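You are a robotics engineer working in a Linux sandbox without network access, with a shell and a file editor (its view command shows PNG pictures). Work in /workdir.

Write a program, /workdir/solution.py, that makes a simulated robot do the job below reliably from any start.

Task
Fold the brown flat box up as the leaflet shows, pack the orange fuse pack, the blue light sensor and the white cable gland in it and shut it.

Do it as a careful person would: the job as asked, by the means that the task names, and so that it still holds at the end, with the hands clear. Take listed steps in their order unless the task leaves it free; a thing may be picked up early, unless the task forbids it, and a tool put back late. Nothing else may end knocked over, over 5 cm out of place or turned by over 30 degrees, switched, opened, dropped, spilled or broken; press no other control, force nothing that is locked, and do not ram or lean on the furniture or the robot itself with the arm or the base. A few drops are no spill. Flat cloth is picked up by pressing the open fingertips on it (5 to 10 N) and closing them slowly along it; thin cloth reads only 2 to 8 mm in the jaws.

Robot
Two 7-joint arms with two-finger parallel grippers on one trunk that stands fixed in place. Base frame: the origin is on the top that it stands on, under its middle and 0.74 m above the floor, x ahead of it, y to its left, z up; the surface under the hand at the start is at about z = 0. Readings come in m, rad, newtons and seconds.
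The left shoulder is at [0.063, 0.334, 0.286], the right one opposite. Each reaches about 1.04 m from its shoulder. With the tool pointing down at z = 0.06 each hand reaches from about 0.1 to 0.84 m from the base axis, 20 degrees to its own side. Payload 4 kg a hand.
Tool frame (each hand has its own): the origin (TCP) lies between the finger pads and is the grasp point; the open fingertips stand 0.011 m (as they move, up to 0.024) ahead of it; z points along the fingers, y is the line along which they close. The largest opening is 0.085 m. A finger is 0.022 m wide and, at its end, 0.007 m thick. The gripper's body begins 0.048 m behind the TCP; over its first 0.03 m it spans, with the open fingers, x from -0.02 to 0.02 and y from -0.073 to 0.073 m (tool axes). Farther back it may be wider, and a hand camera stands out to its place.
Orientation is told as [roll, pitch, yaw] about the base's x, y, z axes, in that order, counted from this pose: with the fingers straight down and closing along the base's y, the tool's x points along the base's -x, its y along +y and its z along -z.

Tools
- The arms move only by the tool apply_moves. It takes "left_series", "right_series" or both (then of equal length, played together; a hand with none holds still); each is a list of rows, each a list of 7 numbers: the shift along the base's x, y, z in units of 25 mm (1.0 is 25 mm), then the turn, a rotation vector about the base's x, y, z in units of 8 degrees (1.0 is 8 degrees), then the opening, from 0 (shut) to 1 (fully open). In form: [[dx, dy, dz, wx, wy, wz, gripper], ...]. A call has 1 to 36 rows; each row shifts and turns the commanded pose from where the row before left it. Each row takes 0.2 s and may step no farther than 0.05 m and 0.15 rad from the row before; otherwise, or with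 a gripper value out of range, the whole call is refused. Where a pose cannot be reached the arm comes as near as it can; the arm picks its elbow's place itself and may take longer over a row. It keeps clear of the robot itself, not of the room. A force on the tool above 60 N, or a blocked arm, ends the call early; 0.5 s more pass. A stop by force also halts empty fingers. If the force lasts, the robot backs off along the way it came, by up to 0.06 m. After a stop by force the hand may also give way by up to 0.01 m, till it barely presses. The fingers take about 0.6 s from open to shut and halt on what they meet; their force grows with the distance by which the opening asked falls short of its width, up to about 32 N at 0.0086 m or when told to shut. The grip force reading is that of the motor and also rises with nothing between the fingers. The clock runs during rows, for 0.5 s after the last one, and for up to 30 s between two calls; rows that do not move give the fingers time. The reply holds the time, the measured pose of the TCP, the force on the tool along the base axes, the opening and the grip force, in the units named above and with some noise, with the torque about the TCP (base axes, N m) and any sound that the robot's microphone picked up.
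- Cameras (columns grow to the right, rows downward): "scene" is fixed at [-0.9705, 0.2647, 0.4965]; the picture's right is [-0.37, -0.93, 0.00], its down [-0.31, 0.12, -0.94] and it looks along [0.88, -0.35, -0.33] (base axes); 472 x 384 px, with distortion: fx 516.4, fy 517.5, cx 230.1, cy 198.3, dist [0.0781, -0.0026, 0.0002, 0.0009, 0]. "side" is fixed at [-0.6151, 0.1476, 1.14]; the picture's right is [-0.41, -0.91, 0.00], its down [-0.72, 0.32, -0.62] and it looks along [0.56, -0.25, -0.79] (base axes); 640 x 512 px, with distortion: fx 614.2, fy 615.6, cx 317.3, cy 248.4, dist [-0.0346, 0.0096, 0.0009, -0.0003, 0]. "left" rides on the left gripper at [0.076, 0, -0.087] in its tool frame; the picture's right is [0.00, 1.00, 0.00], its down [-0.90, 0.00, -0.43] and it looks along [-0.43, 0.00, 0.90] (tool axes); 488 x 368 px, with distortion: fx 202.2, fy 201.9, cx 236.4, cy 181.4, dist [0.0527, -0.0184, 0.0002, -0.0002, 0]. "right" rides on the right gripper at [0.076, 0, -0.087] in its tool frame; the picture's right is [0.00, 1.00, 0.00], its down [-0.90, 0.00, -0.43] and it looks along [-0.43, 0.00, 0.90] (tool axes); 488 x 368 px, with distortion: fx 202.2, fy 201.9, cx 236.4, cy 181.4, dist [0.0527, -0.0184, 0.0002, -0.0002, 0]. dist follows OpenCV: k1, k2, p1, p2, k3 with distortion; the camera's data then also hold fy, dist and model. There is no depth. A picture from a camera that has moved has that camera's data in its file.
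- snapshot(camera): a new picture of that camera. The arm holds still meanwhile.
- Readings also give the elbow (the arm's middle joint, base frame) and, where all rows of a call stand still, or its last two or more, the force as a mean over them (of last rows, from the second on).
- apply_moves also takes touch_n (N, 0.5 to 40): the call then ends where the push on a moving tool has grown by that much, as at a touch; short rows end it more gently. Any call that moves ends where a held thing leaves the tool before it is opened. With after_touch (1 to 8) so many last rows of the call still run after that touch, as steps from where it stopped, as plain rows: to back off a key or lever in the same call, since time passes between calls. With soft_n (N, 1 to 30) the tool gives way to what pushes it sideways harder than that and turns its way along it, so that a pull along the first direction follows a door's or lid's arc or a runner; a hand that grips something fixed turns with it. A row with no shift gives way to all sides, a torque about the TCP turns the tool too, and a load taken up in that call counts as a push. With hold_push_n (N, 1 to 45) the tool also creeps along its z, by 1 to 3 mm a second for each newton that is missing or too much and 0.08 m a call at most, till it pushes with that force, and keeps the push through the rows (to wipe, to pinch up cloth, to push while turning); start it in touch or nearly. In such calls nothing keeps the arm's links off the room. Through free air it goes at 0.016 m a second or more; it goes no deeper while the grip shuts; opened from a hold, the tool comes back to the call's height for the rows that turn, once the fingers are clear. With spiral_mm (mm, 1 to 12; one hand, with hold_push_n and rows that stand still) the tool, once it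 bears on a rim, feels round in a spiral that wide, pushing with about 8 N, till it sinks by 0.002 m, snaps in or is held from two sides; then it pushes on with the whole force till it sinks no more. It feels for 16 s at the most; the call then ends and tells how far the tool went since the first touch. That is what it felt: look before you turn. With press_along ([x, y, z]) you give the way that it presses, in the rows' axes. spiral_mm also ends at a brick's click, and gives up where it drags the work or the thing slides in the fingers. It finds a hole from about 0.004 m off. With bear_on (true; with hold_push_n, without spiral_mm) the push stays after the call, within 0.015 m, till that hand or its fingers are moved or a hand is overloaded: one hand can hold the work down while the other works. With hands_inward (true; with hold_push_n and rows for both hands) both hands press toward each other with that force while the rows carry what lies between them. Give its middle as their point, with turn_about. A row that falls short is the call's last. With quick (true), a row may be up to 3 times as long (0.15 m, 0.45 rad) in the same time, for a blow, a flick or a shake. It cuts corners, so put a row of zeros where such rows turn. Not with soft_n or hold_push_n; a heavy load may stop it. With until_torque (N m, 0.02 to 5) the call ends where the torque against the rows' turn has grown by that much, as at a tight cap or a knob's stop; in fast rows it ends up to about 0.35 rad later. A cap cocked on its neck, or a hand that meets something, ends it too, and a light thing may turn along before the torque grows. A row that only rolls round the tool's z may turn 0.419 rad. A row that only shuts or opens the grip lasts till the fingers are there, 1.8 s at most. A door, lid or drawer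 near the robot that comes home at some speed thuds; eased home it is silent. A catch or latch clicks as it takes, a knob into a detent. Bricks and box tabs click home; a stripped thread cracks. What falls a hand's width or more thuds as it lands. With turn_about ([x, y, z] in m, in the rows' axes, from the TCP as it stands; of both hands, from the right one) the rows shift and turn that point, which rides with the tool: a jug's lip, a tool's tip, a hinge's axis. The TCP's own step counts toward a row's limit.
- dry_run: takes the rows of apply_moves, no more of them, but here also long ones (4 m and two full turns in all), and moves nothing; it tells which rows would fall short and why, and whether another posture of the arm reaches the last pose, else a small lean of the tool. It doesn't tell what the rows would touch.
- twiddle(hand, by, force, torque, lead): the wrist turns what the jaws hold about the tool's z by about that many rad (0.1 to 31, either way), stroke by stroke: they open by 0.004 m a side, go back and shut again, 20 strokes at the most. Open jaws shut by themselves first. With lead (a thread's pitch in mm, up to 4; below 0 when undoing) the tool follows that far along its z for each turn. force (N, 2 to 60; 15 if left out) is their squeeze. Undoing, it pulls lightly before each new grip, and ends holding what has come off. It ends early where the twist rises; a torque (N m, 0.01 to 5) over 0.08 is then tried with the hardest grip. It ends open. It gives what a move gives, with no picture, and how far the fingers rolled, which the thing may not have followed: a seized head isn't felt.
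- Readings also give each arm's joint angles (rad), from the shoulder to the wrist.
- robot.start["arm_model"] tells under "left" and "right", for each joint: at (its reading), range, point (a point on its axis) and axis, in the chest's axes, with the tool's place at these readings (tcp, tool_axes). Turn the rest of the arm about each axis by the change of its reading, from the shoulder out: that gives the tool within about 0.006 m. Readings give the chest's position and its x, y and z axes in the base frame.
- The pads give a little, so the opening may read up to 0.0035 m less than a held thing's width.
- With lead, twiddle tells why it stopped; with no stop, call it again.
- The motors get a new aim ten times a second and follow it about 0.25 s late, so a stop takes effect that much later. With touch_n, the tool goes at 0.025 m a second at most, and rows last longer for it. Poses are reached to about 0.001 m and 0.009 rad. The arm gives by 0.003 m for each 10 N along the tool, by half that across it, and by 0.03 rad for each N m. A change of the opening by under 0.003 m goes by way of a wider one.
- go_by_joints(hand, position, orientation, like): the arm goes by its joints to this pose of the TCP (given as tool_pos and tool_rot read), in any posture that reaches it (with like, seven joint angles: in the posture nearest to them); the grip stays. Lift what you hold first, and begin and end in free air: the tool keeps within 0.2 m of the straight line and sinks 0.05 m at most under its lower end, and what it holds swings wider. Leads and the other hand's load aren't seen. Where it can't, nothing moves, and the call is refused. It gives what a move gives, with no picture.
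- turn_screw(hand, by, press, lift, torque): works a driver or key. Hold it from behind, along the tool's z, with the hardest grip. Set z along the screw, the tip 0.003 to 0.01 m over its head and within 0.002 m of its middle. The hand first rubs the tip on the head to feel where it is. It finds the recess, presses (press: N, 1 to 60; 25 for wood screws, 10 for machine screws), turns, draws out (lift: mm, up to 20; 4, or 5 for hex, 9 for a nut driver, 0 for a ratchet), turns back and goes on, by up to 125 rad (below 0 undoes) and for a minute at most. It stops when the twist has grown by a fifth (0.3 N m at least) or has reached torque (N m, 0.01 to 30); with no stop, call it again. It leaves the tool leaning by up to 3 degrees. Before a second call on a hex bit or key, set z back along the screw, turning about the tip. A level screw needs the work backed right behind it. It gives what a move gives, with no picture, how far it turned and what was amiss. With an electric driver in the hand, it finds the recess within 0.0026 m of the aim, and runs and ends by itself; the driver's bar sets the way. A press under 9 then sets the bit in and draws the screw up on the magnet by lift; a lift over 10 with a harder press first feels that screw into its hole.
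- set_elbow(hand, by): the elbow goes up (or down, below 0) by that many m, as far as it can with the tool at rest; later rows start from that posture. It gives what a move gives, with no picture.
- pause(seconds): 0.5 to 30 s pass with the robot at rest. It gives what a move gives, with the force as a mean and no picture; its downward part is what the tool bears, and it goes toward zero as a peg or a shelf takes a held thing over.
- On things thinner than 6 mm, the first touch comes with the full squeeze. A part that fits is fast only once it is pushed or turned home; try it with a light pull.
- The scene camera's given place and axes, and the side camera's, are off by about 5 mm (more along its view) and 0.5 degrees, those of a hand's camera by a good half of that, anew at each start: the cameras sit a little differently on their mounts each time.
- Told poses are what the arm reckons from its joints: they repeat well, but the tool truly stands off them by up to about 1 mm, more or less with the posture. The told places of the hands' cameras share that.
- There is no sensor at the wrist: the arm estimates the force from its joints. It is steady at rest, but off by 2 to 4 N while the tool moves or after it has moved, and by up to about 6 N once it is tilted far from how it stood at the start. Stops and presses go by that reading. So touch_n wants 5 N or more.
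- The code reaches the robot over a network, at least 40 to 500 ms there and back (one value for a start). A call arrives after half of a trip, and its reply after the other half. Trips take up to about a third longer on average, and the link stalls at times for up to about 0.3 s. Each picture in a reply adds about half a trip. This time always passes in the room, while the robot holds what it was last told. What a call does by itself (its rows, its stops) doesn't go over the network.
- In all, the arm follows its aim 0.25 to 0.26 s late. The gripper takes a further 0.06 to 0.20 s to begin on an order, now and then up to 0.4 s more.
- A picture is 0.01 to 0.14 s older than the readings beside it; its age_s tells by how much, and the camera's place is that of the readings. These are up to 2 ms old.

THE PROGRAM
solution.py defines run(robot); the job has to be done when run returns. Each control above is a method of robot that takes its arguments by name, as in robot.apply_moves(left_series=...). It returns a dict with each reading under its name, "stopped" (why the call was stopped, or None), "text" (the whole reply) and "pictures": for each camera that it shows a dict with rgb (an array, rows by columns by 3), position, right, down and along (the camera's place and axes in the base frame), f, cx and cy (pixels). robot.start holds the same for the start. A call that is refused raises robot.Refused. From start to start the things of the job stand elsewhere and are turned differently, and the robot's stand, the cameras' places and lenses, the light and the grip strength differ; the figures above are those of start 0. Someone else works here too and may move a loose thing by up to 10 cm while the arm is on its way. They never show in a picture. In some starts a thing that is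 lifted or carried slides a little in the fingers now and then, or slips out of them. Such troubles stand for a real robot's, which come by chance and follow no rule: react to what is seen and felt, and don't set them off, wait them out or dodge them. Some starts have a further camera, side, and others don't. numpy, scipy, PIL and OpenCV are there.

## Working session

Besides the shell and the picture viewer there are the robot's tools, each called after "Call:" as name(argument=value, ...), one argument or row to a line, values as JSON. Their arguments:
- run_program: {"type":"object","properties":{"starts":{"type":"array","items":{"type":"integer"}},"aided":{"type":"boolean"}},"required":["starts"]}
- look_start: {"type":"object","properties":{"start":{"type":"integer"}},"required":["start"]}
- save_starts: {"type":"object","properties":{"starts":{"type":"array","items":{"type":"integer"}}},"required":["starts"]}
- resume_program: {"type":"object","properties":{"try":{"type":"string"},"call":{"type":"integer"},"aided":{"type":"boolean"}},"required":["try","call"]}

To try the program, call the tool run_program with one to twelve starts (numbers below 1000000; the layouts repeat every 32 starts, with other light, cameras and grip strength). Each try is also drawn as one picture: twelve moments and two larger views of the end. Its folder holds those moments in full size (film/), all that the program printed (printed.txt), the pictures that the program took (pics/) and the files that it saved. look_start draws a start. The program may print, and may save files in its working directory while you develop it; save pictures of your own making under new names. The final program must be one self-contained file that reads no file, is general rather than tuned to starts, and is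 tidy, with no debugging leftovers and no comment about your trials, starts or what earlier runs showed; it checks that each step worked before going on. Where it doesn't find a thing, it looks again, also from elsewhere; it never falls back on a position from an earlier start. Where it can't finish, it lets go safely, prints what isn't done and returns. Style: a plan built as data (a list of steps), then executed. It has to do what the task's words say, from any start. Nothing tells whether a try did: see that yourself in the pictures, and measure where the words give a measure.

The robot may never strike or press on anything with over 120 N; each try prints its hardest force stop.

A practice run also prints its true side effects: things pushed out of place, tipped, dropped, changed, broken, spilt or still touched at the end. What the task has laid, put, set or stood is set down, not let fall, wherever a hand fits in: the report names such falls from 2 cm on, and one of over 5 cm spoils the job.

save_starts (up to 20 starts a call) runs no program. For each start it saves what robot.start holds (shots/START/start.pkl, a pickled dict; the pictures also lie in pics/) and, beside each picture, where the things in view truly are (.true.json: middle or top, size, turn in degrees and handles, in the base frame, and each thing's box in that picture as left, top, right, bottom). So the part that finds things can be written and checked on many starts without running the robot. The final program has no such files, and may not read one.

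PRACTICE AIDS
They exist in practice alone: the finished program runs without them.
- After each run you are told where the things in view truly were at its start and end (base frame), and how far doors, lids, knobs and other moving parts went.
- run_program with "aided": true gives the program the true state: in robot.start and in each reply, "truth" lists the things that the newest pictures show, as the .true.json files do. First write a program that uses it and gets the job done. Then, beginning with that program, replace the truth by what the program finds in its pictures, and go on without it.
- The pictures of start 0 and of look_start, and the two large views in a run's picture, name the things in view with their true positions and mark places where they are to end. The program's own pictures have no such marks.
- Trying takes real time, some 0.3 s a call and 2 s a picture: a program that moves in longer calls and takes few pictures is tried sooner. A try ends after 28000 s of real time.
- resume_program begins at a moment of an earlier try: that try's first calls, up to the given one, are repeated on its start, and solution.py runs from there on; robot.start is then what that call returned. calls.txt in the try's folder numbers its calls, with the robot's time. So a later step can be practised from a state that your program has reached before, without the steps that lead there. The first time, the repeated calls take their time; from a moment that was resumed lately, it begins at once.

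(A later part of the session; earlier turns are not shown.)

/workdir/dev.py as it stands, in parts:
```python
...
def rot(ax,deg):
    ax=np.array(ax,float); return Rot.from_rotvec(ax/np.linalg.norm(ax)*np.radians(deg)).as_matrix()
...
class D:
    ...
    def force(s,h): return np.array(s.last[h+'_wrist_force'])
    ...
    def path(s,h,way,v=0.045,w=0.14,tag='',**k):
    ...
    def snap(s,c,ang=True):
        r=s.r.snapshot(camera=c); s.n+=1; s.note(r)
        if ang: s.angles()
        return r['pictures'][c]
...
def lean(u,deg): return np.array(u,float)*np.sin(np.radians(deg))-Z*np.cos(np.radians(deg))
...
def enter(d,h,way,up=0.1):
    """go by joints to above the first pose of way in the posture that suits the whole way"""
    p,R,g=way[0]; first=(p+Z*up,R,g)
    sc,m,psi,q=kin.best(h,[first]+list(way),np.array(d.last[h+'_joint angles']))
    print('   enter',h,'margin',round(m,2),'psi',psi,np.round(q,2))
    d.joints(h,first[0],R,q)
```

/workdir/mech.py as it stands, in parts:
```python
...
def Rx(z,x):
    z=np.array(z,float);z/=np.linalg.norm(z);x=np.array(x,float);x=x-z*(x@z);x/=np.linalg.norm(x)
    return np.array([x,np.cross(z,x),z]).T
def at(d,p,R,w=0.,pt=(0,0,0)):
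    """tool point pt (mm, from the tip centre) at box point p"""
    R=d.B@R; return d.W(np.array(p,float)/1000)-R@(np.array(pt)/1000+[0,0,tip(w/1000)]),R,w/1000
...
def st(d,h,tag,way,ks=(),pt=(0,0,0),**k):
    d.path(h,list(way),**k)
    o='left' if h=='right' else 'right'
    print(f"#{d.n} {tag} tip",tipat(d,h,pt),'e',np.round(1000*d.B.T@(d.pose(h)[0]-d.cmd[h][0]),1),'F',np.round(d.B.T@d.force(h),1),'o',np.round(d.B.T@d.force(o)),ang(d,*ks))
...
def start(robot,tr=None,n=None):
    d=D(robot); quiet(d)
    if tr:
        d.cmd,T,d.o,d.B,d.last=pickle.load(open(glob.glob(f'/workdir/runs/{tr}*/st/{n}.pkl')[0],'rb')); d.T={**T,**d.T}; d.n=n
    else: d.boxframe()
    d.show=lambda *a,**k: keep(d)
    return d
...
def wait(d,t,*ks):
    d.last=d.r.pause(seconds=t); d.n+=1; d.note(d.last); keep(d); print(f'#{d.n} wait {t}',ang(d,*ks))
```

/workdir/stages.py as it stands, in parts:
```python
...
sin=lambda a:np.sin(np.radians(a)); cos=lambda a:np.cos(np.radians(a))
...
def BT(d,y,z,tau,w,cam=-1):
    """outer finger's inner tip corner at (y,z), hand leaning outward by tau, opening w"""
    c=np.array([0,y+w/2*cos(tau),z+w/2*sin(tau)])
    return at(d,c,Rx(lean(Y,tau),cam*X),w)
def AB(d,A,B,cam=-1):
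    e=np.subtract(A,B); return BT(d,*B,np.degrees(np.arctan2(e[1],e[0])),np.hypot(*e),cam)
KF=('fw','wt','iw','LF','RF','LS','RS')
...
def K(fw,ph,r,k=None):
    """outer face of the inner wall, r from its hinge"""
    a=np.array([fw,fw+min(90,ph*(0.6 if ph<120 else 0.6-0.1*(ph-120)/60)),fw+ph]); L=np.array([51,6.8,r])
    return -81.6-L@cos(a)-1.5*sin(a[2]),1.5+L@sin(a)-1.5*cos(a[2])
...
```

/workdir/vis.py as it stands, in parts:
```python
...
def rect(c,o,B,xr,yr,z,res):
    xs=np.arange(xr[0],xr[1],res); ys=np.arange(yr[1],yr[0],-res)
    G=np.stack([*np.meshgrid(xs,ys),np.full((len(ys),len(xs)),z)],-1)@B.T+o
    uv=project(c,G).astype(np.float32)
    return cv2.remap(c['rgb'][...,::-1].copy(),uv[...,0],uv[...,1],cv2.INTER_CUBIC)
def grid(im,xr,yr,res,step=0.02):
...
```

Call:
resume_program(
  try="026_start14",
  call=91,
  aided=true,
)

```text
start 14: the program ran to its end; ended at 237 s after 34 calls; force stops 4, the hardest at 71 N; side effects: kit box is still touched; kit box inner is still touched; picture: runs/027_start14/film.png
truly, at the start (base frame, m): brown flat box middle [0.325, -0.393, 0.002], turned 43.0 degrees; orange fuse pack middle [0.55, -0.58, 0.009], turned 122.0 degrees; brown flat box inside top [0.323, -0.392, 0.003], turned 43.0 degrees; blue light sensor middle [0.468, -0.624, 0.009], turned -83.0 degrees; white cable gland middle [0.588, -0.413, 0.01], turned -51.0 degrees; leaflet middle [0.51, -0.116, 0.133], turned -39.0 degrees; brown flat box front wall middle [0.397, -0.472, 0.002], turned to -0.0 degrees (shut 90.0, open 0.0); brown flat box wall top middle [0.417, -0.493, 0.002], turned to -0.0 degrees (shut 90.0, open 0.0); brown flat box inner wall middle [0.436, -0.514, 0.002], turned to -0.0 degrees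 (shut 90.0, open 0.0); brown flat box right front ear middle [0.487, -0.39, 0.002], turned to -0.0 degrees (shut 90.0, open 0.0); brown flat box right side middle [0.414, -0.31, 0.002], turned to 0.0 degrees (shut 90.0, open 0.0); brown flat box left front ear middle [0.308, -0.555, 0.002], turned to -0.0 degrees (shut 90.0, open 0.0); brown flat box right back ear middle [0.342, -0.232, 0.002], turned to 0.0 degrees (shut 90.0, open 0.0); brown flat box right lid wing middle [0.262, -0.161, 0.002], turned to 0.0 degrees (shut 90.0, open 0.0); brown flat box left side middle [0.235, -0.476, 0.002], turned to 0.0 degrees (shut 90.0, open 0.0); brown flat box back wall middle [0.252, -0.315, 0.002], turned to -0.0 degrees (shut 90.0, open 0.0)
truly, at the end (base frame, m): brown flat box middle [0.321, -0.385, 0.002], turned 41.0 degrees; orange fuse pack middle [0.55, -0.58, 0.009], turned 122.0 degrees; brown flat box inside top [0.32, -0.384, 0.003], turned 41.0 degrees; blue light sensor middle [0.468, -0.624, 0.009], turned -83.0 degrees; white cable gland middle [0.588, -0.413, 0.01], turned -51.0 degrees; brown flat box inner wall middle [0.383, -0.458, 0.068], turned to 39.5 degrees (shut 90.0, open 0.0); brown flat box right back ear middle [0.322, -0.277, 0.03], turned to 83.9 degrees (shut 90.0, open 0.0); brown flat box wall top middle [0.394, -0.47, 0.046], turned to 38.3 degrees (shut 90.0, open 0.0); brown flat box right side middle [0.397, -0.32, 0.027], turned to 82.8 degrees (shut 90.0, open 0.0); brown flat box front wall middle [0.384, -0.459, 0.022], turned to 53.2 degrees (shut 90.0, open 0.0); brown flat box back wall middle [0.251, -0.304, 0.002], turned to 0.0 degrees (shut 90.0, open 0.0); brown flat box right front ear middle [0.427, -0.4,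 0.03], turned to 86.1 degrees (shut 90.0, open 0.0); brown flat box left front ear middle [0.318, -0.495, 0.033], turned to 84.6 degrees (shut 90.0, open 0.0); brown flat box left back ear middle [0.211, -0.371, 0.033], turned to 82.1 degrees (shut 90.0, open 0.0); brown flat box left side middle [0.243, -0.452, 0.027], turned to 77.3 degrees (shut 90.0, open 0.0); brown flat box lid middle [0.185, -0.226, 0.002], turned to -0.0 degrees (shut 90.0, open 0.0)
truly, parts that move: brown flat box front wall turns from 90 (shut) to 0 (open) degrees: -0 at the start, -0 to 93.5 on the way, 53.2 at the end; brown flat box wall top turns from 90 (shut) to 0 (open) degrees: -0 at the start, -0 to 61.3 on the way, 38.3 at the end; brown flat box inner wall turns from 90 (shut) to 0 (open) degrees: -0 at the start, -0 to 73.9 on the way, 39.5 at the end; brown flat box right front ear turns from 90 (shut) to 0 (open) degrees: -0 at the start, -0 to 115.6 on the way, 86.1 at the end; brown flat box right side turns from 90 (shut) to 0 (open) degrees: 0 at the start, 0 to 84.6 on the way, 82.8 at the end; brown flat box left front ear turns from 90 (shut) to 0 (open) degrees: -0 at the start, -0 to 114.7 on the way, 84.6 at the end; brown flat box right back ear turns from 90 (shut) to 0 (open) degrees: 0 at the start, 0 to 84.2 on the way, 83.9 at the end; brown flat box right lid wing turns from 90 (shut) to 0 (open) degrees: 0 at the start, 0 to 0 on the way, 0 at the end
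```

```bash
cd /workdir; ./lastlog | grep -v '^    q'; ./sheet 4 0.9
```

```text
runs/027_start14
#92 in tip [  -0.4 -156.4   24. ] e [-0.3  0.5 -0.6] F [ 0.5 -1.9  1. ] o [ 2.  3. 27.] LS=74.4 RS=80.4 LF=84.6 RF=86.0 fw=11.9 wt=24.0 iw=0.4 box [-0.  1.  1.] 41.0 0
#93 (25, 28, 45) tip [  -0.2 -148.    44.4] e [-0.2 -0.7  0.3] F [-0.7 -1.5  0.8] o [ 2.  3. 27.] LS=74.4 RS=80.4 LF=84.6 RF=86.0 fw=22.6 wt=27.8 iw=1.5 box [-0.  1.  1.] 41.0 0
#94 (40, 32, 40) tip [  -1.  -133.2   60.3] e [-1.  -0.8 -0.3] F [-0.3 -3.4  1.1] o [ 2.  3. 27.] LS=74.4 RS=80.4 LF=84.6 RF=86.0 fw=34.6 wt=34.7 iw=3.8 box [-0.  1.  1.] 41.0 0
#95 (55, 37, 32) tip [  -0.5 -113.2   72.1] e [-0.5 -0.1  0.1] F [-0.2 -3.   1.8] o [ 2.  3. 27.] LS=74.4 RS=80.4 LF=84.6 RF=86.0 fw=49.5 wt=38.6 iw=5.6 box [-0.  1.  1.] 41.0 0
#96 (70, 42, 24) tip [ -0.5 -91.4  78.6] e [-0.6  0.2  1.4] F [-1.  -2.7  0.8] o [ 2.  3. 26.] LS=74.4 RS=80.4 LF=84.6 RF=86.0 fw=66.8 wt=37.9 iw=5.7 box [-0.  1.  1.] 41.0 0
#97 (82, 46, 17) tip [  0.1 -74.6  77.6] e [ 0.1 -0.5  1. ] F [-1.5 -4.2  2.2] o [ 2.  3. 26.] LS=74.4 RS=80.5 LF=86.5 RF=87.5 fw=80.3 wt=36.7 iw=5.3 box [-0.  1.  1.] 41.0 0
#98 (92, 50, 10) tip [ -0.3 -60.5  74.2] e [-0.5 -0.7  1.3] F [ 1.1 -3.5  3.5] o [ 2.  3. 26.] LS=74.6 RS=80.5 LF=100.4 RF=98.2 fw=91.6 wt=37.0 iw=5.2 box [-0.  1.  1.] 41.0 0
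#99 wait 5 LS=74.6 RS=80.5 LF=100.5 RF=98.7 fw=91.7 wt=37.0 iw=5.2 box [-0.  1.  1.] 41.0 0
#101 rel tip [  -0.9 -189.9  111. ] e [-0.8  0.1  1. ] F [-1.1 -0.9  1.1] o [ 2.  3. 26.] LS=74.6 RS=80.5 LF=84.6 RF=86.1 fw=51.1 wt=25.2 iw=1.5 box [-0.  1.  1.] 41.0 0
   enter right margin 0.23 psi 0.0 [-0.6   1.01  0.    1.03 -0.18  1.81 -1.81]
#106 (55, 28) tip [   0.5 -140.9   68. ] e [0.4 0.2 0.5] F [-1.  -1.5  0.9] o [ 2.  2. 26.] LS=74.6 RS=80.5 LF=84.6 RF=86.1 fw=54.7 wt=25.2 iw=1.5 box [-0.  1.  1.] 41.0 0
#107 (75, 40) tip [  -0.1 -101.1   72.9] e [-0.1 -0.1  0.1] F [-2.3 -2.2  0.8] o [ 2.  2. 26.] LS=74.6 RS=80.5 LF=85.7 RF=86.9 fw=78.0 wt=27.5 iw=1.6 box [-0.  1.  1.] 41.0 0
#108 (88, 60) tip [ -0.5 -70.6  60.8] e [-0.5 -0.4  1. ] F [-0.5 -4.6  1.2] o [ 2.  2. 26.] LS=75.1 RS=80.5 LF=103.2 RF=106.4 fw=92.7 wt=40.2 iw=6.2 box [-0.  1.  1.] 41.0 0
#111 90 tip [ -0.3 -61.4  50.5] e [-0.4 -0.3  3.8] F [ 1.6 -3.2  9.1] o [ 2.  2. 26.] LS=80.9 RS=80.6 LF=114.7 RF=115.6 fw=93.5 wt=61.3 iw=14.0 box [-0.  1.  1.] 41.0 0
#112 112 tip [ -0.6 -58.9  47.9] e [-0.6  2.7 11.4] F [-3.1  4.3 28.6] o [ 2.  2. 25.] LS=81.8 RS=81.8 LF=113.5 RF=114.6 fw=93.1 wt=44.8 iw=44.0 box [-0.  1.  1.] 41.0 0
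#115 135 tip [ -0.4 -59.   47.6] e [-0.5  5.9 21.3] F [-2.7 11.6 54. ] o [ 1.  2. 25.] LS=82.6 RS=82.6 LF=111.0 RF=112.2 fw=92.5 wt=30.7 iw=65.4 box [-1.  1.  1.] 41.0 0
   !! stopped in row 1 (right hand): the force on the tool passed its limit at 63 N (the readings are from after the stop); the commanded pose is now the measured one [stops so far: 1, the hardest at 63 N, stopped in row 1 (right hand): the force on the tool passed its limit at 63 N (the readings are from after the stop); the commanded pose is now the measured one]
#116 150 tip [ -0.4 -62.4  50.5] e [0. 0. 0.] F [-2.8 -9.3 14.9] o [1. 2. 3.] LS=83.7 RS=83.8 LF=111.7 RF=112.9 fw=92.2 wt=37.4 iw=59.4 box [-0.  1.  2.] 41.0 0
   !! stopped in row 5 (right hand): the force on the tool passed its limit at 71 N (the readings are from after the stop); the commanded pose is now the measured one [stops so far: 2, the hardest at 71 N, stopped in row 5 (right hand): the force on the tool passed its limit at 71 N (the readings are from after the stop); the commanded pose is now the measured one]
#117 165 tip [ -0.1 -65.8  52. ] e [0. 0. 0.] F [-0.6 -5.6  6.3] o [0. 1. 2.] LS=84.4 RS=84.6 LF=109.3 RF=110.5 fw=91.7 wt=27.5 iw=73.9 box [-0.  1.  2.] 41.0 0
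   !! stopped in row 6 (right hand): the force on the tool passed its limit at 68 N (the readings are from after the stop); the commanded pose is now the measured one [stops so far: 3, the hardest at 71 N, stopped in row 6 (right hand): the force on the tool passed its limit at 68 N (the readings are from after the stop); the commanded pose is now the measured one]
#118 180 tip [  0.1 -68.4  55. ] e [0. 0. 0.] F [-0.4 -4.3 10.1] o [1. 2. 3.] LS=84.1 RS=84.3 LF=105.1 RF=100.9 fw=91.2 wt=41.3 iw=58.5 box [-0.  3.  2.] 41.0 0
   !! stopped in row 6 (right hand): the force on the tool passed its limit at 70 N (the readings are from after the stop); the commanded pose is now the measured one [stops so far: 4, the hardest at 71 N, stopped in row 6 (right hand): the force on the tool passed its limit at 70 N (the readings are from after the stop); the commanded pose is now the measured one]
#119 pinch tip [  0.2 -79.8  57.4] e [0. 0. 0.] F [-2.8 -0.1 15. ] o [2. 1. 2.] LS=83.1 RS=83.7 LF=87.9 RF=88.0 fw=80.7 wt=56.9 iw=42.4 box [0. 4. 2.] 41.0 0
#120 wait 2 LS=83.5 RS=83.5 LF=88.0 RF=88.0 fw=80.5 wt=57.0 iw=44.2 box [0. 4. 2.] 41.0 0
   !! None [stops so far: 4, the hardest at 71 N]
#123 rel tip [  0.1 -78.   75.9] e [ 0.1 -0.  -4.9] F [-2.5 -2.4  0.9] o [ 2. -1.  1.] LS=77.3 RS=82.8 LF=84.6 RF=86.1 fw=53.2 wt=38.3 iw=39.5 box [-1. 10.  2.] 41.0 0
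/workdir/runs/027_start14 11
```

View /workdir/pics/s.png

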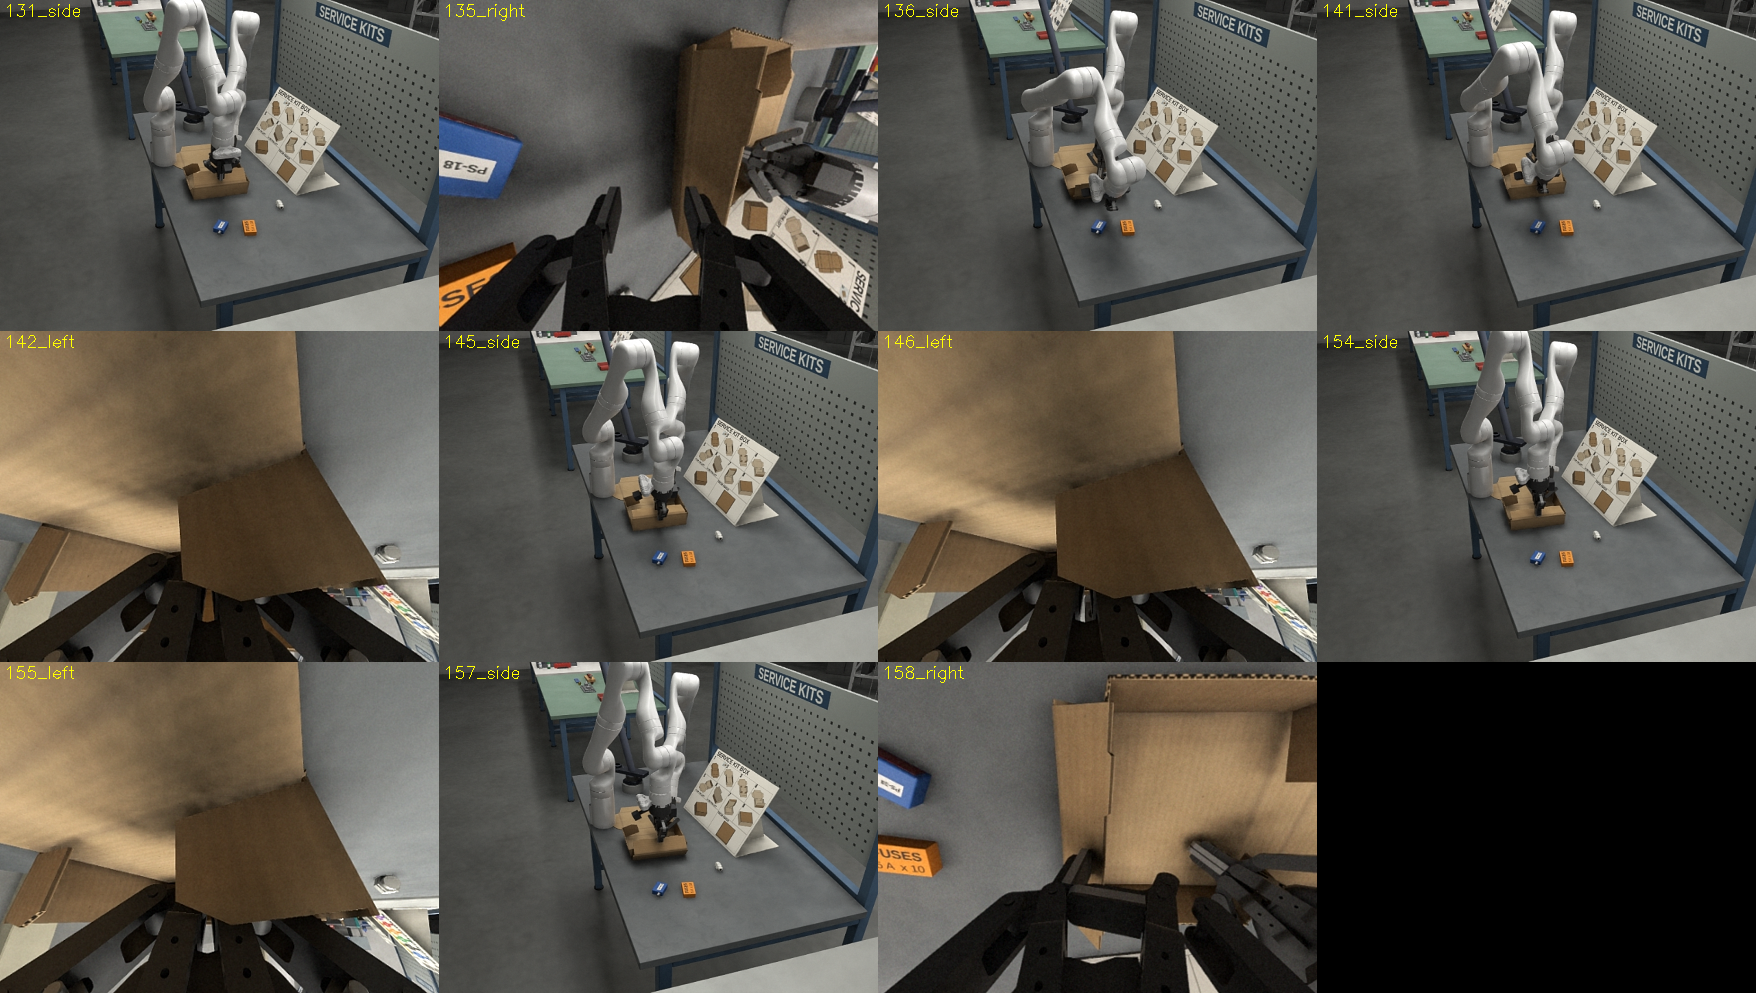

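```bash
cd /workdir; ls pics | head -50; ls runs/022_start14/pics runs/020_start14/pics| head -40; cat runs/022_start14/pics/*left.json | head -40
```

```text
a.png
all0.png
all1.png
b.png
leaf0.png
leaf1.png
leaf2.png
s.png
side1.png
side11.png
side29.png
side30.png
t.png
runs/020_start14/pics:
000_left.json
000_left.png
000_right.json
000_right.png
000_scene.json
000_scene.png
000_side.json
000_side.png
007_left.json
007_left.png
026_side.json
026_side.png
036_left.json
036_left.png
047_left.json
047_left.png
068_right.json
068_right.png
079_right.json
079_right.png
090_side.json
090_side.png
091_right.json
091_right.png

runs/022_start14/pics:
000_left.json
000_left.png
000_right.json
000_right.png
000_scene.json
000_scene.png
000_side.json
000_side.png
007_left.json
007_left.png
028_side.json
028_side.png
038_left.json
{"position": [0.3773, -0.0803, 0.4145], "right": [-0.0009, 1.0, -0.0017], "down": [0.9021, 0.0015, 0.4315], "along": [0.4315, -0.0012, -0.9021], "f": 202.2, "cx": 236.4, "cy": 181.4, "fy": 201.9, "dist": [0.0527, -0.0184, 0.0002, -0.0002, 0], "model": "radial", "age_s": 0.041}{"position": [0.3588, -0.2979, 0.1101], "right": [-0.6182, 0.6632, -0.4219], "down": [0.5371, 0.7484, 0.3891], "along": [0.5738, 0.0138, -0.8188], "f": 202.2, "cx": 236.4, "cy": 181.4, "fy": 201.9, "dist": [0.0527, -0.0184, 0.0002, -0.0002, 0], "model": "radial", "age_s": 0.041}{"position": [0.2723, -0.2339, 0.1975], "right": [-0.6288, 0.6542, -0.4203], "down": [0.5855, 0.7541, 0.2978], "along": [0.5117, -0.0587, -0.8572], "f": 202.2, "cx": 236.4, "cy": 181.4, "fy": 201.9, "dist": [0.0527, -0.0184, 0.0002, -0.0002, 0], "model": "radial", "age_s": 0.041}
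```

```bash
cd /workdir; cat > t1.py <<'E'
from vis import *
def load(f):
    c=json.load(open(f+'.json')); c['rgb']=cv2.imread(f+'.png')[...,::-1]; c['position']=np.array(c['position']); return c
c=load('runs/022_start14/pics/007_left')
o=np.array([0.325,-0.393,0]);B=rot(Z,43)
xr=(0.05,0.17);yr=(-0.16,0.16)
im=grid(rect(c,o,B,xr,yr,0.003,0.0003),xr,yr,0.0003,0.01)
cv2.imwrite('pics/a.png',np.hstack([im,cv2.resize(c['rgb'][...,::-1],None,fx=im.shape[0]/368,fy=im.shape[0]/368)]))
E
python3 t1.py
```

```text
(no output)
```

View /workdir/pics/a.png

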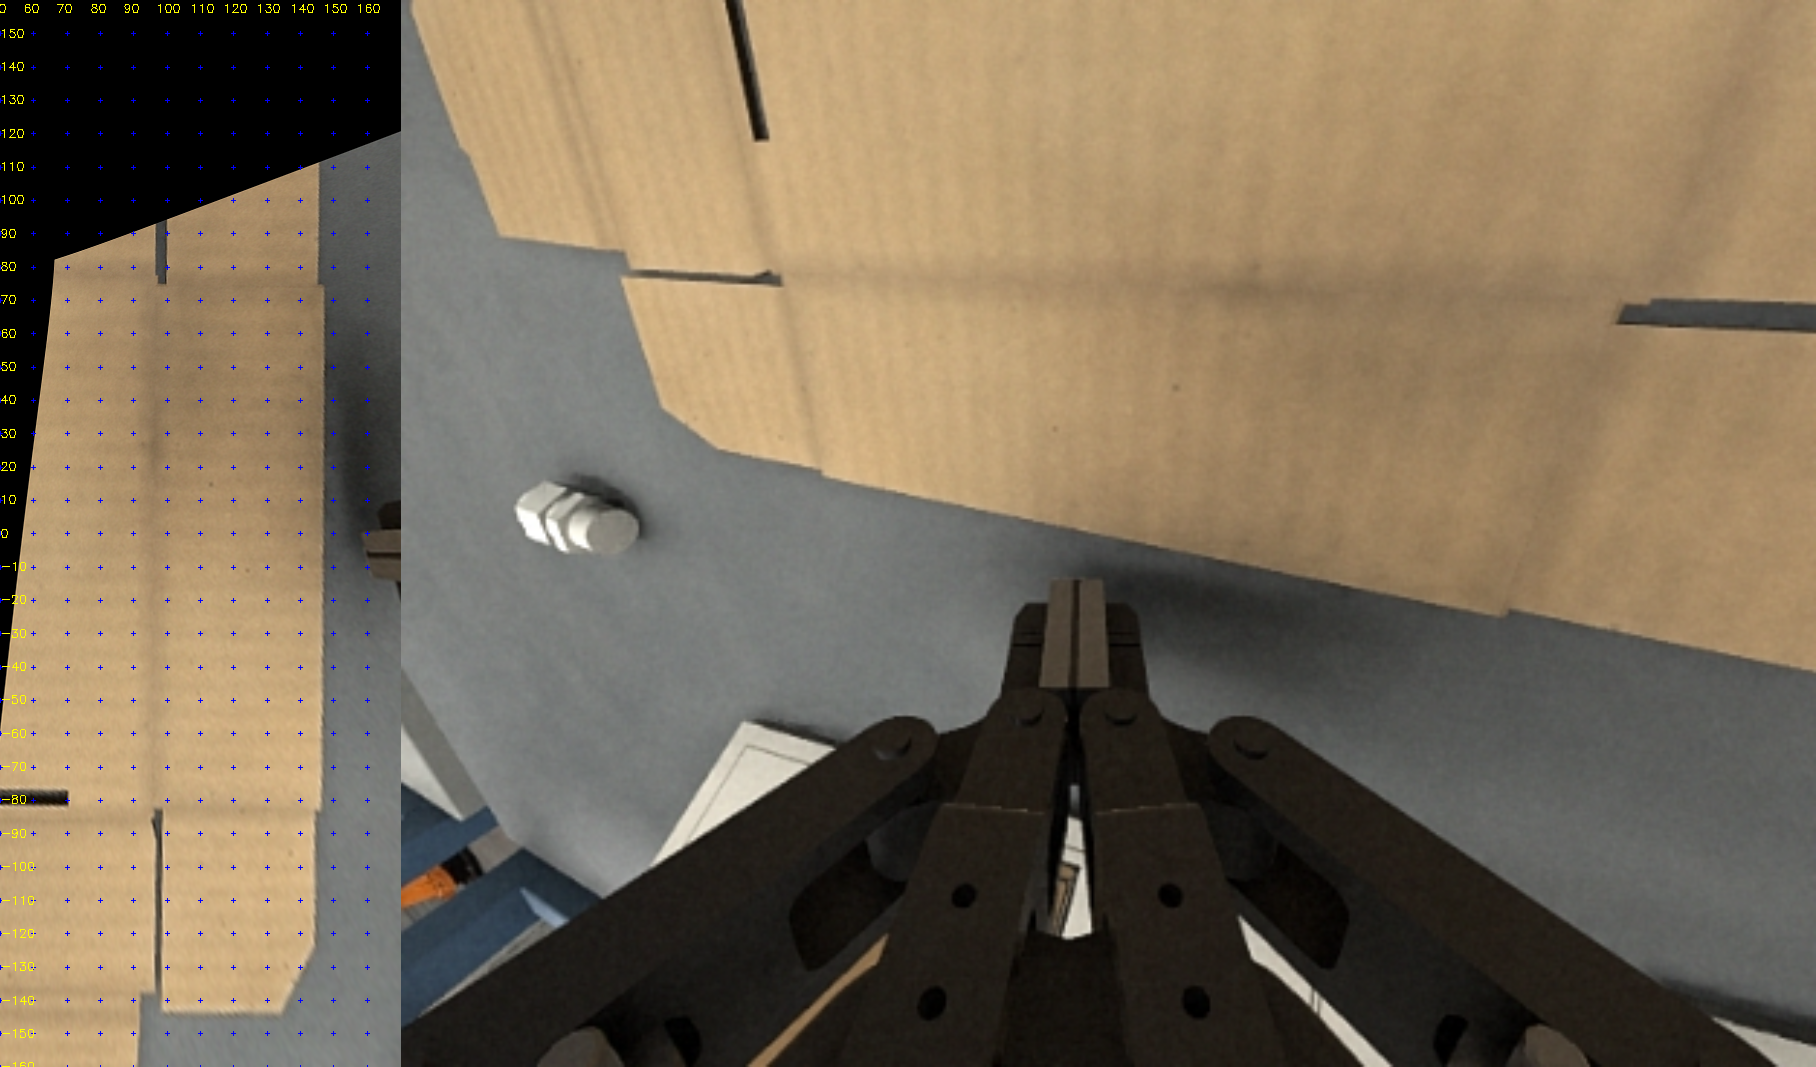

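```bash
cd /workdir; cat >> stages.py <<'E'
def front3c(d,h='right',cam=-1,r=35,f=84):
    S=lambda tag,*w,v=0.006: st(d,h,tag,w,KF,v=v)
    T=lambda *a: BT(d,*a,cam)
    O=lambda A,t=42,w=45: T(A[0]-(w+7)*cos(t),A[1]-(w+7)*sin(t),t,w)
    Bf=lambda f,rb: (-81.6-rb*cos(f)-1.5,1.5+rb*sin(f))
    for a in ((55,28),(68,42),(78,62)): S(str(a),O(K(*a,r)))
    F0=d.force(h)
    for f_,ph,rb in ((f,80,42),(f,95,38),(f,110,33),(f+1,125,28),(f+2,140,23),(f+4,160,19),(90,180,17)):
        S(str(ph),AB(d,K(f_,ph,r),Bf(f_,rb),cam))
        if np.linalg.norm(d.force(h)-F0)>32: d.snap('side',0); return
    S('pinch',T(-80,17,0,3)); wait(d,2,*KF); d.snap('side',0); d.snap('left',0)
    S('rel',T(-92,17,0,28),T(-92,80,0,28),v=0.02); d.snap('side',0); d.snap('right',0)
E
cat > solution.py <<'E'
import sys; sys.path.insert(0,'/workdir')
from stages import *
def run(robot):
    d=start(robot,'027',103); front3c(d)
E
cat runs/027_start14/calls.txt | tail -25; ls runs/027_start14/st
```

```text
101 208.0 s apply_moves
102 213.2 s go_by_joints
103 214.2 s apply_moves
104 214.3 s snapshot
105 214.6 s snapshot
106 216.5 s apply_moves
107 218.5 s apply_moves
108 220.4 s apply_moves
109 220.5 s snapshot
110 220.8 s snapshot
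111 222.8 s apply_moves
112 223.8 s apply_moves
113 223.9 s snapshot
114 224.2 s snapshot
115 225.3 s apply_moves
116 226.3 s apply_moves
117 227.8 s apply_moves
118 229.5 s apply_moves
119 231.2 s apply_moves
120 233.8 s pause
121 233.9 s snapshot
122 234.2 s snapshot
123 236.3 s apply_moves
124 236.4 s snapshot
125 236.7 s snapshot
101.pkl
102.pkl
103.pkl
106.pkl
107.pkl
108.pkl
111.pkl
112.pkl
115.pkl
116.pkl
117.pkl
118.pkl
119.pkl
120.pkl
123.pkl
92.pkl
93.pkl
94.pkl
95.pkl
96.pkl
97.pkl
98.pkl
99.pkl
```

Call:
resume_program(
  try="027_start14",
  call=103,
  aided=true,
)

```text
start 14: the program ran to its end; ended at 225 s after 8 calls; force stops 0; side effects: kit box is still touched; kit box inner is still touched; picture: runs/028_start14/film.png
truly, at the start (base frame, m): brown flat box middle [0.325, -0.393, 0.002], turned 43.0 degrees; orange fuse pack middle [0.55, -0.58, 0.009], turned 122.0 degrees; brown flat box inside top [0.323, -0.392, 0.003], turned 43.0 degrees; blue light sensor middle [0.468, -0.624, 0.009], turned -83.0 degrees; white cable gland middle [0.588, -0.413, 0.01], turned -51.0 degrees; leaflet middle [0.51, -0.116, 0.133], turned -39.0 degrees; brown flat box front wall middle [0.397, -0.472, 0.002], turned to -0.0 degrees (shut 90.0, open 0.0); brown flat box wall top middle [0.417, -0.493, 0.002], turned to -0.0 degrees (shut 90.0, open 0.0); brown flat box inner wall middle [0.436, -0.514, 0.002], turned to -0.0 degrees (shut 90.0, open 0.0); brown flat box right front ear middle [0.487, -0.39, 0.002], turned to -0.0 degrees (shut 90.0, open 0.0); brown flat box right side middle [0.414, -0.31, 0.002], turned to 0.0 degrees (shut 90.0, open 0.0); brown flat box left front ear middle [0.308, -0.555, 0.002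], turned to -0.0 degrees (shut 90.0, open 0.0); brown flat box right back ear middle [0.342, -0.232, 0.002], turned to 0.0 degrees (shut 90.0, open 0.0); brown flat box right lid wing middle [0.262, -0.161, 0.002], turned to 0.0 degrees (shut 90.0, open 0.0); brown flat box left side middle [0.235, -0.476, 0.002], turned to 0.0 degrees (shut 90.0, open 0.0); brown flat box back wall middle [0.252, -0.315, 0.002], turned to -0.0 degrees (shut 90.0, open 0.0)
truly, at the end (base frame, m): brown flat box middle [0.327, -0.391, 0.001], turned 41.0 degrees; orange fuse pack middle [0.55, -0.58, 0.009], turned 122.0 degrees; blue light sensor middle [0.468, -0.624, 0.009], turned -83.0 degrees; white cable gland middle [0.588, -0.413, 0.01], turned -51.0 degrees; brown flat box wall top middle [0.376, -0.449, 0.054], turned to 58.1 degrees (shut 90.0, open 0.0); brown flat box inner wall middle [0.358, -0.428, 0.057], turned to 26.4 degrees (shut 90.0, open 0.0); brown flat box front wall middle [0.379, -0.452, 0.027], turned to 93.1 degrees (shut 90.0, open 0.0); brown flat box right back ear middle [0.328, -0.283, 0.031], turned to 84.0 degrees (shut 90.0, open 0.0); brown flat box back wall middle [0.256, -0.31, 0.002], turned to 0.2 degrees (shut 90.0, open 0.0); brown flat box right side middle [0.402, -0.326, 0.027], turned to 82.3 degrees (shut 90.0, open 0.0); brown flat box right front ear middle [0.425, -0.391, 0.03], turned to 119.2 degrees (shut 90.0, open 0.0); brown flat box left front ear middle [0.314, -0.489, 0.03], turned to 116.3 degrees (shut 90.0, open 0.0); brown flat box left back ear middle [0.219, -0.377, 0.03], turned to 82.4 degrees (shut 90.0, open 0.0); brown flat box left side middle [0.251, -0.457, 0.027], turned to 82.5 degrees (shut 90.0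, open 0.0); brown flat box lid middle [0.19, -0.233, 0.002], turned to -0.2 degrees (shut 90.0, open 0.0); brown flat box right lid wing middle [0.272, -0.158, 0.002], turned to 0.0 degrees (shut 90.0, open 0.0)
truly, parts that move: brown flat box front wall turns from 90 (shut) to 0 (open) degrees: -0 at the start, -0 to 94 on the way, 93.1 at the end; brown flat box wall top turns from 90 (shut) to 0 (open) degrees: -0 at the start, -0 to 62.2 on the way, 58.1 at the end; brown flat box inner wall turns from 90 (shut) to 0 (open) degrees: -0 at the start, -0 to 26.4 on the way, 26.4 at the end; brown flat box right front ear turns from 90 (shut) to 0 (open) degrees: -0 at the start, -0 to 120.1 on the way, 119.2 at the end; brown flat box right side turns from 90 (shut) to 0 (open) degrees: 0 at the start, 0 to 82.3 on the way, 82.3 at the end; brown flat box left front ear turns from 90 (shut) to 0 (open) degrees: -0 at the start, -0 to 116.3 on the way, 116.3 at the end; brown flat box right back ear turns from 90 (shut) to 0 (open) degrees: 0 at the start, 0 to 84.1 on the way, 84 at the end; brown flat box right lid wing turns from 90 (shut) to 0 (open) degrees: 0 at the start, 0 to 0 on the way, 0 at the end
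```

```bash
cd /workdir; ./lastlog | grep -v '^    q'
```

```text
runs/028_start14
#104 (55, 28) tip [  -0.  -140.9   64.5] e [-0.1 -0.1 -0.1] F [-0.9 -0.4 -0.5] o [ 1.  2. 26.] LS=74.6 RS=80.5 LF=84.6 RF=86.1 fw=54.5 wt=25.2 iw=1.5 box [-0.  1.  1.] 41.0 0
#105 (68, 42) tip [   0.5 -111.9   69.5] e [ 0.5 -0.1  0.3] F [ 0.9 -1.4  0.3] o [ 1.  2. 26.] LS=74.6 RS=80.5 LF=84.6 RF=86.1 fw=72.3 wt=26.3 iw=1.5 box [-0.  1.  1.] 41.0 0
#106 (78, 62) tip [ -0.2 -85.5  61.7] e [-0.2 -0.   0.3] F [ 0.2 -2.2  2.9] o [ 2.  2. 26.] LS=74.5 RS=80.5 LF=94.2 RF=91.4 fw=88.7 wt=32.3 iw=3.3 box [-0.  1.  1.] 41.0 0
#107 80 tip [ -0.1 -69.9  56.7] e [-0.1 -1.5  0.8] F [ 0.5 -3.6  4.8] o [ 1.  2. 26.] LS=76.4 RS=80.5 LF=107.9 RF=119.9 fw=94.0 wt=47.0 iw=8.5 box [-0.  1.  1.] 41.0 0
#108 95 tip [ -0.1 -68.   52.3] e [-0.2 -1.   3.1] F [-0.9 -3.2  9.4] o [ 2.  3. 27.] LS=79.6 RS=80.5 LF=114.2 RF=120.1 fw=93.9 wt=59.5 iw=11.0 box [-0.  1.  1.] 41.0 0
#109 110 tip [ -0.  -67.9  51.3] e [-0.1 -1.4  9.4] F [-2.3 -1.4 20.6] o [ 2.  3. 25.] LS=81.3 RS=80.7 LF=116.0 RF=118.7 fw=93.6 wt=62.2 iw=15.0 box [-0.  1.  1.] 41.0 0
#110 125 tip [ -0.1 -66.8  51.3] e [-0.1 -0.2 16.7] F [-2.6  1.2 40.2] o [ 1.  2. 25.] LS=82.2 RS=81.9 LF=116.3 RF=119.1 fw=93.2 wt=58.1 iw=25.5 box [-0.  1.  1.] 41.0 0
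```

```bash
cd /workdir; cat >> stages.py <<'E'
def curl(d,h='right',r=33):
    pt=(-11,0,0)
    P=lambda y,z,t=0: at(d,(0,y,z),Rx(lean(Y,t),-Y),0,pt)
    S=lambda tag,*yz,v=0.004: st(d,h,tag,[P(*a) for a in yz],KF,pt,v=v)
    S('in',(*K(10,25,r),45),v=0.008)
    for a in ((25,45,35),(35,70,20),(38,100,5),(36,120,0),(32,138,0)): S(str(a),(*K(*a[:2],r),a[2]))
    wait(d,5,*KF); d.snap('side',0)
    S('rel',(*K(32,100,r),0),(*K(25,70,r+5),0),(-175,85,0),(-180,110,0),v=0.01)
def front4(d,h='right',cam=-1,r=40,f=86):
    S=lambda tag,*w,v=0.006: st(d,h,tag,w,KF,v=v)
    T=lambda *a: BT(d,*a,cam)
    Bf=lambda f,rb: (-81.6-rb*cos(f)-1.5*sin(f),1.5+rb*sin(f)-1.5*cos(f))
    enter(d,h,[T(-170,6,35,85),T(-84,45,35,50),T(-83,17,0,10)],0.08)
    d.path(h,[T(-170,30,35,85)]); d.snap(h,0); d.snap('side',0)
    S('low',T(-160,7,35,85),T(-130,7,35,85))
    for a in (25,40,55,70,80,f): S(str(a),T(*Bf(a,44),35,85))
    d.snap('side',0); d.snap(h,0)
    F0=d.force(h)
    for f_,ph,rb in ((f,70,44),(f,85,42),(f,100,38),(f,112,33),(f,125,28),(f+1,140,23),(f+2,160,19),(90,180,17)):
        S(str(ph),AB(d,K(f_,ph,r),Bf(f_,rb),cam))
        if np.linalg.norm(d.force(h)-F0)>32: d.snap('side',0); return
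    S('pinch',T(-80,17,0,3)); wait(d,2,*KF); d.snap('side',0); d.snap('left',0)
    S('rel',T(-92,17,0,28),T(-92,80,0,28),v=0.02); d.snap('side',0); d.snap('right',0)
E
cat > solution.py <<'E'
import sys; sys.path.insert(0,'/workdir')
from stages import *
def run(robot):
    d=start(robot,'026',91); curl(d); front4(d)
E
```

```text
(no output)
```

Call:
resume_program(
  try="026_start14",
  call=91,
  aided=true,
)

```text
start 14: the program ran to its end; ended at 241 s after 37 calls; force stops 0; side effects: kit box is still touched; picture: runs/029_start14/film.png
truly, at the start (base frame, m): brown flat box middle [0.325, -0.393, 0.002], turned 43.0 degrees; orange fuse pack middle [0.55, -0.58, 0.009], turned 122.0 degrees; brown flat box inside top [0.323, -0.392, 0.003], turned 43.0 degrees; blue light sensor middle [0.468, -0.624, 0.009], turned -83.0 degrees; white cable gland middle [0.588, -0.413, 0.01], turned -51.0 degrees; leaflet middle [0.51, -0.116, 0.133], turned -39.0 degrees; brown flat box front wall middle [0.397, -0.472, 0.002], turned to -0.0 degrees (shut 90.0, open 0.0); brown flat box wall top middle [0.417, -0.493, 0.002], turned to -0.0 degrees (shut 90.0, open 0.0); brown flat box inner wall middle [0.436, -0.514, 0.002], turned to -0.0 degrees (shut 90.0, open 0.0); brown flat box right front ear middle [0.487, -0.39, 0.002], turned to -0.0 degrees (shut 90.0, open 0.0); brown flat box right side middle [0.414, -0.31, 0.002], turned to 0.0 degrees (shut 90.0, open 0.0); brown flat box left front ear middle [0.308, -0.555, 0.002], turned to -0.0 degrees (shut 90.0, open 0.0); brown flat box right back ear middle [0.342, -0.232, 0.002], turned to 0.0 degrees (shut 90.0, open 0.0); brown flat box right lid wing middle [0.262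, -0.161, 0.002], turned to 0.0 degrees (shut 90.0, open 0.0); brown flat box left side middle [0.235, -0.476, 0.002], turned to 0.0 degrees (shut 90.0, open 0.0); brown flat box back wall middle [0.252, -0.315, 0.002], turned to -0.0 degrees (shut 90.0, open 0.0)
truly, at the end (base frame, m): brown flat box middle [0.326, -0.391, 0.001], turned 41.0 degrees; orange fuse pack middle [0.55, -0.58, 0.009], turned 122.0 degrees; brown flat box inside top [0.325, -0.39, 0.003], turned 41.0 degrees; blue light sensor middle [0.468, -0.624, 0.009], turned -83.0 degrees; white cable gland middle [0.588, -0.413, 0.01], turned -51.0 degrees; brown flat box right back ear middle [0.327, -0.283, 0.03], turned to 84.0 degrees (shut 90.0, open 0.0); brown flat box inner wall middle [0.384, -0.459, 0.056], turned to 67.7 degrees (shut 90.0, open 0.0); brown flat box wall top middle [0.399, -0.477, 0.045], turned to 42.3 degrees (shut 90.0, open 0.0); brown flat box back wall middle [0.256, -0.31, 0.002], turned to 0.3 degrees (shut 90.0, open 0.0); brown flat box right side middle [0.401, -0.326, 0.027], turned to 82.8 degrees (shut 90.0, open 0.0); brown flat box front wall middle [0.389, -0.465, 0.022], turned to 51.6 degrees (shut 90.0, open 0.0); brown flat box right front ear middle [0.432, -0.406, 0.03], turned to 86.1 degrees (shut 90.0, open 0.0); brown flat box left front ear middle [0.324, -0.499, 0.032], turned to 84.8 degrees (shut 90.0, open 0.0); brown flat box left back ear middle [0.217, -0.376, 0.031], turned to 82.4 degrees (shut 90.0, open 0.0); brown flat box left side middle [0.249, -0.457, 0.027], turned to 80.3 degrees (shut 90.0, open 0.0); brown flat box lid middle [0.189, -0.232, 0.002], turned to -0.3 degrees (shut 90.0, open 0.0)
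truly, parts that move: brown flat box front wall turns from 90 (shut) to 0 (open) degrees: -0 at the start, -0 to 90.6 on the way, 51.6 at the end; brown flat box wall top turns from 90 (shut) to 0 (open) degrees: -0 at the start, -0 to 113.6 on the way, 42.3 at the end; brown flat box inner wall turns from 90 (shut) to 0 (open) degrees: -0 at the start, -0 to 129 on the way, 67.7 at the end; brown flat box right front ear turns from 90 (shut) to 0 (open) degrees: -0 at the start, -0 to 96.8 on the way, 86.1 at the end; brown flat box right side turns from 90 (shut) to 0 (open) degrees: 0 at the start, 0 to 90.1 on the way, 82.8 at the end; brown flat box left front ear turns from 90 (shut) to 0 (open) degrees: -0 at the start, -0 to 102.9 on the way, 84.8 at the end; brown flat box right back ear turns from 90 (shut) to 0 (open) degrees: 0 at the start, 0 to 84.1 on the way, 84 at the end; brown flat box right lid wing turns from 90 (shut) to 0 (open) degrees: 0 at the start, 0 to 0 on the way, 0 at the end
```

```bash
cd /workdir; ./lastlog | grep -v '^    q'
```

```text
runs/029_start14
#92 in tip [  -1.2 -165.7   31.6] e [-1.1  0.2  0.7] F [-0.  -0.9  2.7] o [ 2.  3. 27.] LS=74.4 RS=80.4 LF=84.6 RF=86.0 fw=11.2 wt=24.0 iw=0.4 box [-0.  1.  1.] 41.0 0
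#93 (25, 45, 35) tip [  -0.8 -145.4   58.7] e [-0.8 -0.7 -0.3] F [ 2.2 -2.   0.8] o [ 2.  3. 27.] LS=74.4 RS=80.4 LF=84.6 RF=86.0 fw=26.8 wt=32.8 iw=3.4 box [-0.  1.  1.] 41.0 0
#94 (35, 70, 20) tip [  -1.2 -118.7   71. ] e [-1.2 -0.8  1.4] F [ 0.1 -5.2  2.2] o [ 2.  2. 26.] LS=74.4 RS=80.4 LF=84.6 RF=86.0 fw=38.7 wt=48.3 iw=8.9 box [-0.  1.  1.] 41.0 0
#95 (38, 100, 5) tip [ -1.  -98.9  64.6] e [-1.1 -1.5  1.8] F [-1.7 -5.2  2.3] o [ 2.  3. 27.] LS=74.4 RS=80.4 LF=84.6 RF=86.0 fw=41.2 wt=76.2 iw=10.0 box [-0.  1.  1.] 41.0 0
#96 (36, 120, 0) tip [ -1.  -93.3  54.5] e [-1.  -2.   1.8] F [-1.5 -6.9  4.9] o [ 2.  3. 26.] LS=74.5 RS=80.5 LF=85.0 RF=86.0 fw=37.0 wt=98.0 iw=10.0 box [-0.  1.  1.] 41.0 0
#97 (32, 138, 0) tip [ -0.8 -93.1  46. ] e [-0.9 -2.7  4. ] F [-2.8 -6.9  7.9] o [ 2.  4. 26.] LS=79.0 RS=85.5 LF=102.3 RF=96.6 fw=31.3 wt=113.0 iw=8.2 box [-0.  1.  1.] 41.0 0
#98 wait 5 LS=79.0 RS=85.6 LF=102.8 RF=96.8 fw=31.1 wt=113.6 iw=7.8 box [-0.  1.  1.] 41.0 0
#100 rel tip [  -1.1 -180.9  109.9] e [-1.1 -0.8 -0. ] F [-0.4 -1.5  2.6] o [ 2.  4. 26.] LS=77.3 RS=82.8 LF=84.6 RF=86.1 fw=18.5 wt=65.5 iw=1.5 box [-0.  1.  1.] 41.0 0
   enter right margin 0.33 psi 0.0 [-0.57  0.85 -0.    1.38 -0.17  1.51 -1.8 ]
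#105 low tip [ -0.1 -95.   31.5] e [-0.1  0.2  0.1] F [-1.3 -0.7  0.9] o [ 2.  3. 26.] LS=77.3 RS=82.8 LF=84.6 RF=86.1 fw=18.5 wt=65.5 iw=1.5 box [-0.  1.  1.] 41.0 0
#106 25 tip [  0.3 -88.9  43.4] e [ 0.3 -1.6  0.3] F [-0.6 -3.7  1. ] o [ 2.  3. 26.] LS=77.3 RS=82.8 LF=84.6 RF=86.1 fw=26.3 wt=65.5 iw=1.5 box [-0.  1.  1.] 41.0 0
#107 40 tip [  0.2 -82.4  53.1] e [ 0.2 -0.9  0.1] F [-0.3 -3.6 -1. ] o [ 2.  3. 26.] LS=77.3 RS=82.8 LF=84.6 RF=86.1 fw=39.7 wt=65.4 iw=1.4 box [-0.  1.  1.] 41.0 0
#108 55 tip [ -0.  -74.5  60.9] e [-0.  -1.2 -0.2] F [-1.3 -5.   0.6] o [ 2.  3. 26.] LS=77.3 RS=82.8 LF=84.6 RF=86.1 fw=52.2 wt=65.4 iw=1.4 box [-0.  1.  1.] 41.0 0
#109 70 tip [  0.1 -64.6  66.8] e [ 0.1 -1.2  0.1] F [-1.5 -4.3 -0.3] o [ 2.  3. 26.] LS=77.3 RS=82.8 LF=84.6 RF=86.1 fw=66.1 wt=65.4 iw=1.4 box [-0.  1.  1.] 41.0 0
#110 80 tip [  0.2 -57.5  69.2] e [ 0.2 -1.6  0.2] F [-1.5 -4.4  0.6] o [ 2.  3. 26.] LS=77.1 RS=82.7 LF=85.4 RF=86.8 fw=75.2 wt=65.4 iw=1.4 box [-0.  1.  1.] 41.0 0
#111 86 tip [  0.  -52.2  70.5] e [ 0.  -0.8  0.8] F [-0.4 -5.   3.1] o [ 2.  3. 26.] LS=77.1 RS=82.5 LF=93.3 RF=88.1 fw=81.7 wt=62.9 iw=1.3 box [-0.  1.  1.] 41.0 0
#114 70 tip [  0.4 -68.5  61. ] e [ 0.4 -1.8 -0.5] F [-0.8 -4.2  0.4] o [ 2.  3. 26.] LS=77.9 RS=82.4 LF=87.7 RF=86.8 fw=75.2 wt=70.7 iw=1.7 box [-0.  1.  1.] 41.0 0
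#115 85 tip [  0.5 -66.1  56.2] e [ 0.4 -1.8  0.8] F [ 1.6 -7.2  2.1] o [ 2.  3. 25.] LS=80.1 RS=82.6 LF=94.2 RF=88.8 fw=75.9 wt=77.6 iw=5.8 box [-0.  1.  1.] 41.0 0
#116 100 tip [  0.3 -65.4  51.8] e [ 0.3 -2.1  3.8] F [-0.5 -4.4  9.2] o [ 2.  3. 26.] LS=83.6 RS=85.2 LF=98.0 RF=91.4 fw=75.1 wt=84.2 iw=9.2 box [-0.  1.  1.] 41.0 0
#117 112 tip [  0.4 -67.7  48.6] e [ 0.3 -3.9  7.3] F [-1.2 -7.7 18.2] o [ 1.  3. 25.] LS=87.1 RS=88.0 LF=96.7 RF=89.7 fw=72.5 wt=90.4 iw=10.6 box [-0.  1.  1.] 41.0 0
#118 125 tip [  0.3 -69.1  45.4] e [ 0.3 -4.  10.4] F [-4.3 -4.2 24.4] o [ 1.  3. 26.] LS=90.0 RS=90.1 LF=94.8 RF=88.6 fw=71.1 wt=90.8 iw=17.7 box [-0.  1.  1.] 41.0 0
#119 140 tip [  0.3 -65.1  29.9] e [0.3 1.8 3.6] F [ 0.9 -0.5 12.7] o [ 2.  3. 25.] LS=92.0 RS=88.8 LF=95.2 RF=89.0 fw=82.6 wt=9.1 iw=117.3 box [-0.  1.  1.] 41.0 0
#120 160 tip [  0.4 -67.3  18.2] e [ 0.3  4.1 -1.6] F [3.6 2.  1.7] o [ 1.  3. 25.] LS=92.0 RS=86.1 LF=94.5 RF=90.0 fw=90.5 wt=13.3 iw=129.0 box [-1.  1.  1.] 41.0 0
   !! None [right hand out of reach, approached as far as the arm can: row 2 (row 2: joint 4 at its end (1 is at the shoulder); short by 0.001 m and 0.052 rad)]
#121 180 tip [ -0.2 -79.9  16.1] e [0. 0. 0.] F [ -1.5 -12.4   1.6] o [ 2.  5. 27.] LS=87.3 RS=87.2 LF=90.0 RF=90.0 fw=90.6 wt=49.4 iw=124.2 box [-2.  1.  5.] 41.0 3
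#122 pinch tip [ -0.6 -76.   14.7] e [-0.7  2.8 -2.2] F [-1.2 -6.9 -0.8] o [ 2.  5. 27.] LS=87.7 RS=87.7 LF=90.0 RF=90.0 fw=90.5 wt=59.5 iw=119.9 box [-1.  2.  3.] 41.0 1
#123 wait 2 LS=87.8 RS=87.8 LF=90.0 RF=90.0 fw=90.5 wt=60.2 iw=119.3 box [-1.  2.  3.] 41.0 1
#126 rel tip [  0.4 -73.2  80.9] e [0.3 5.  0.9] F [-0.4 -1.   1. ] o [ 2.  4. 26.] LS=80.3 RS=82.9 LF=84.8 RF=86.1 fw=51.6 wt=42.3 iw=67.7 box [-1.  2.  1.] 41.0 0
```

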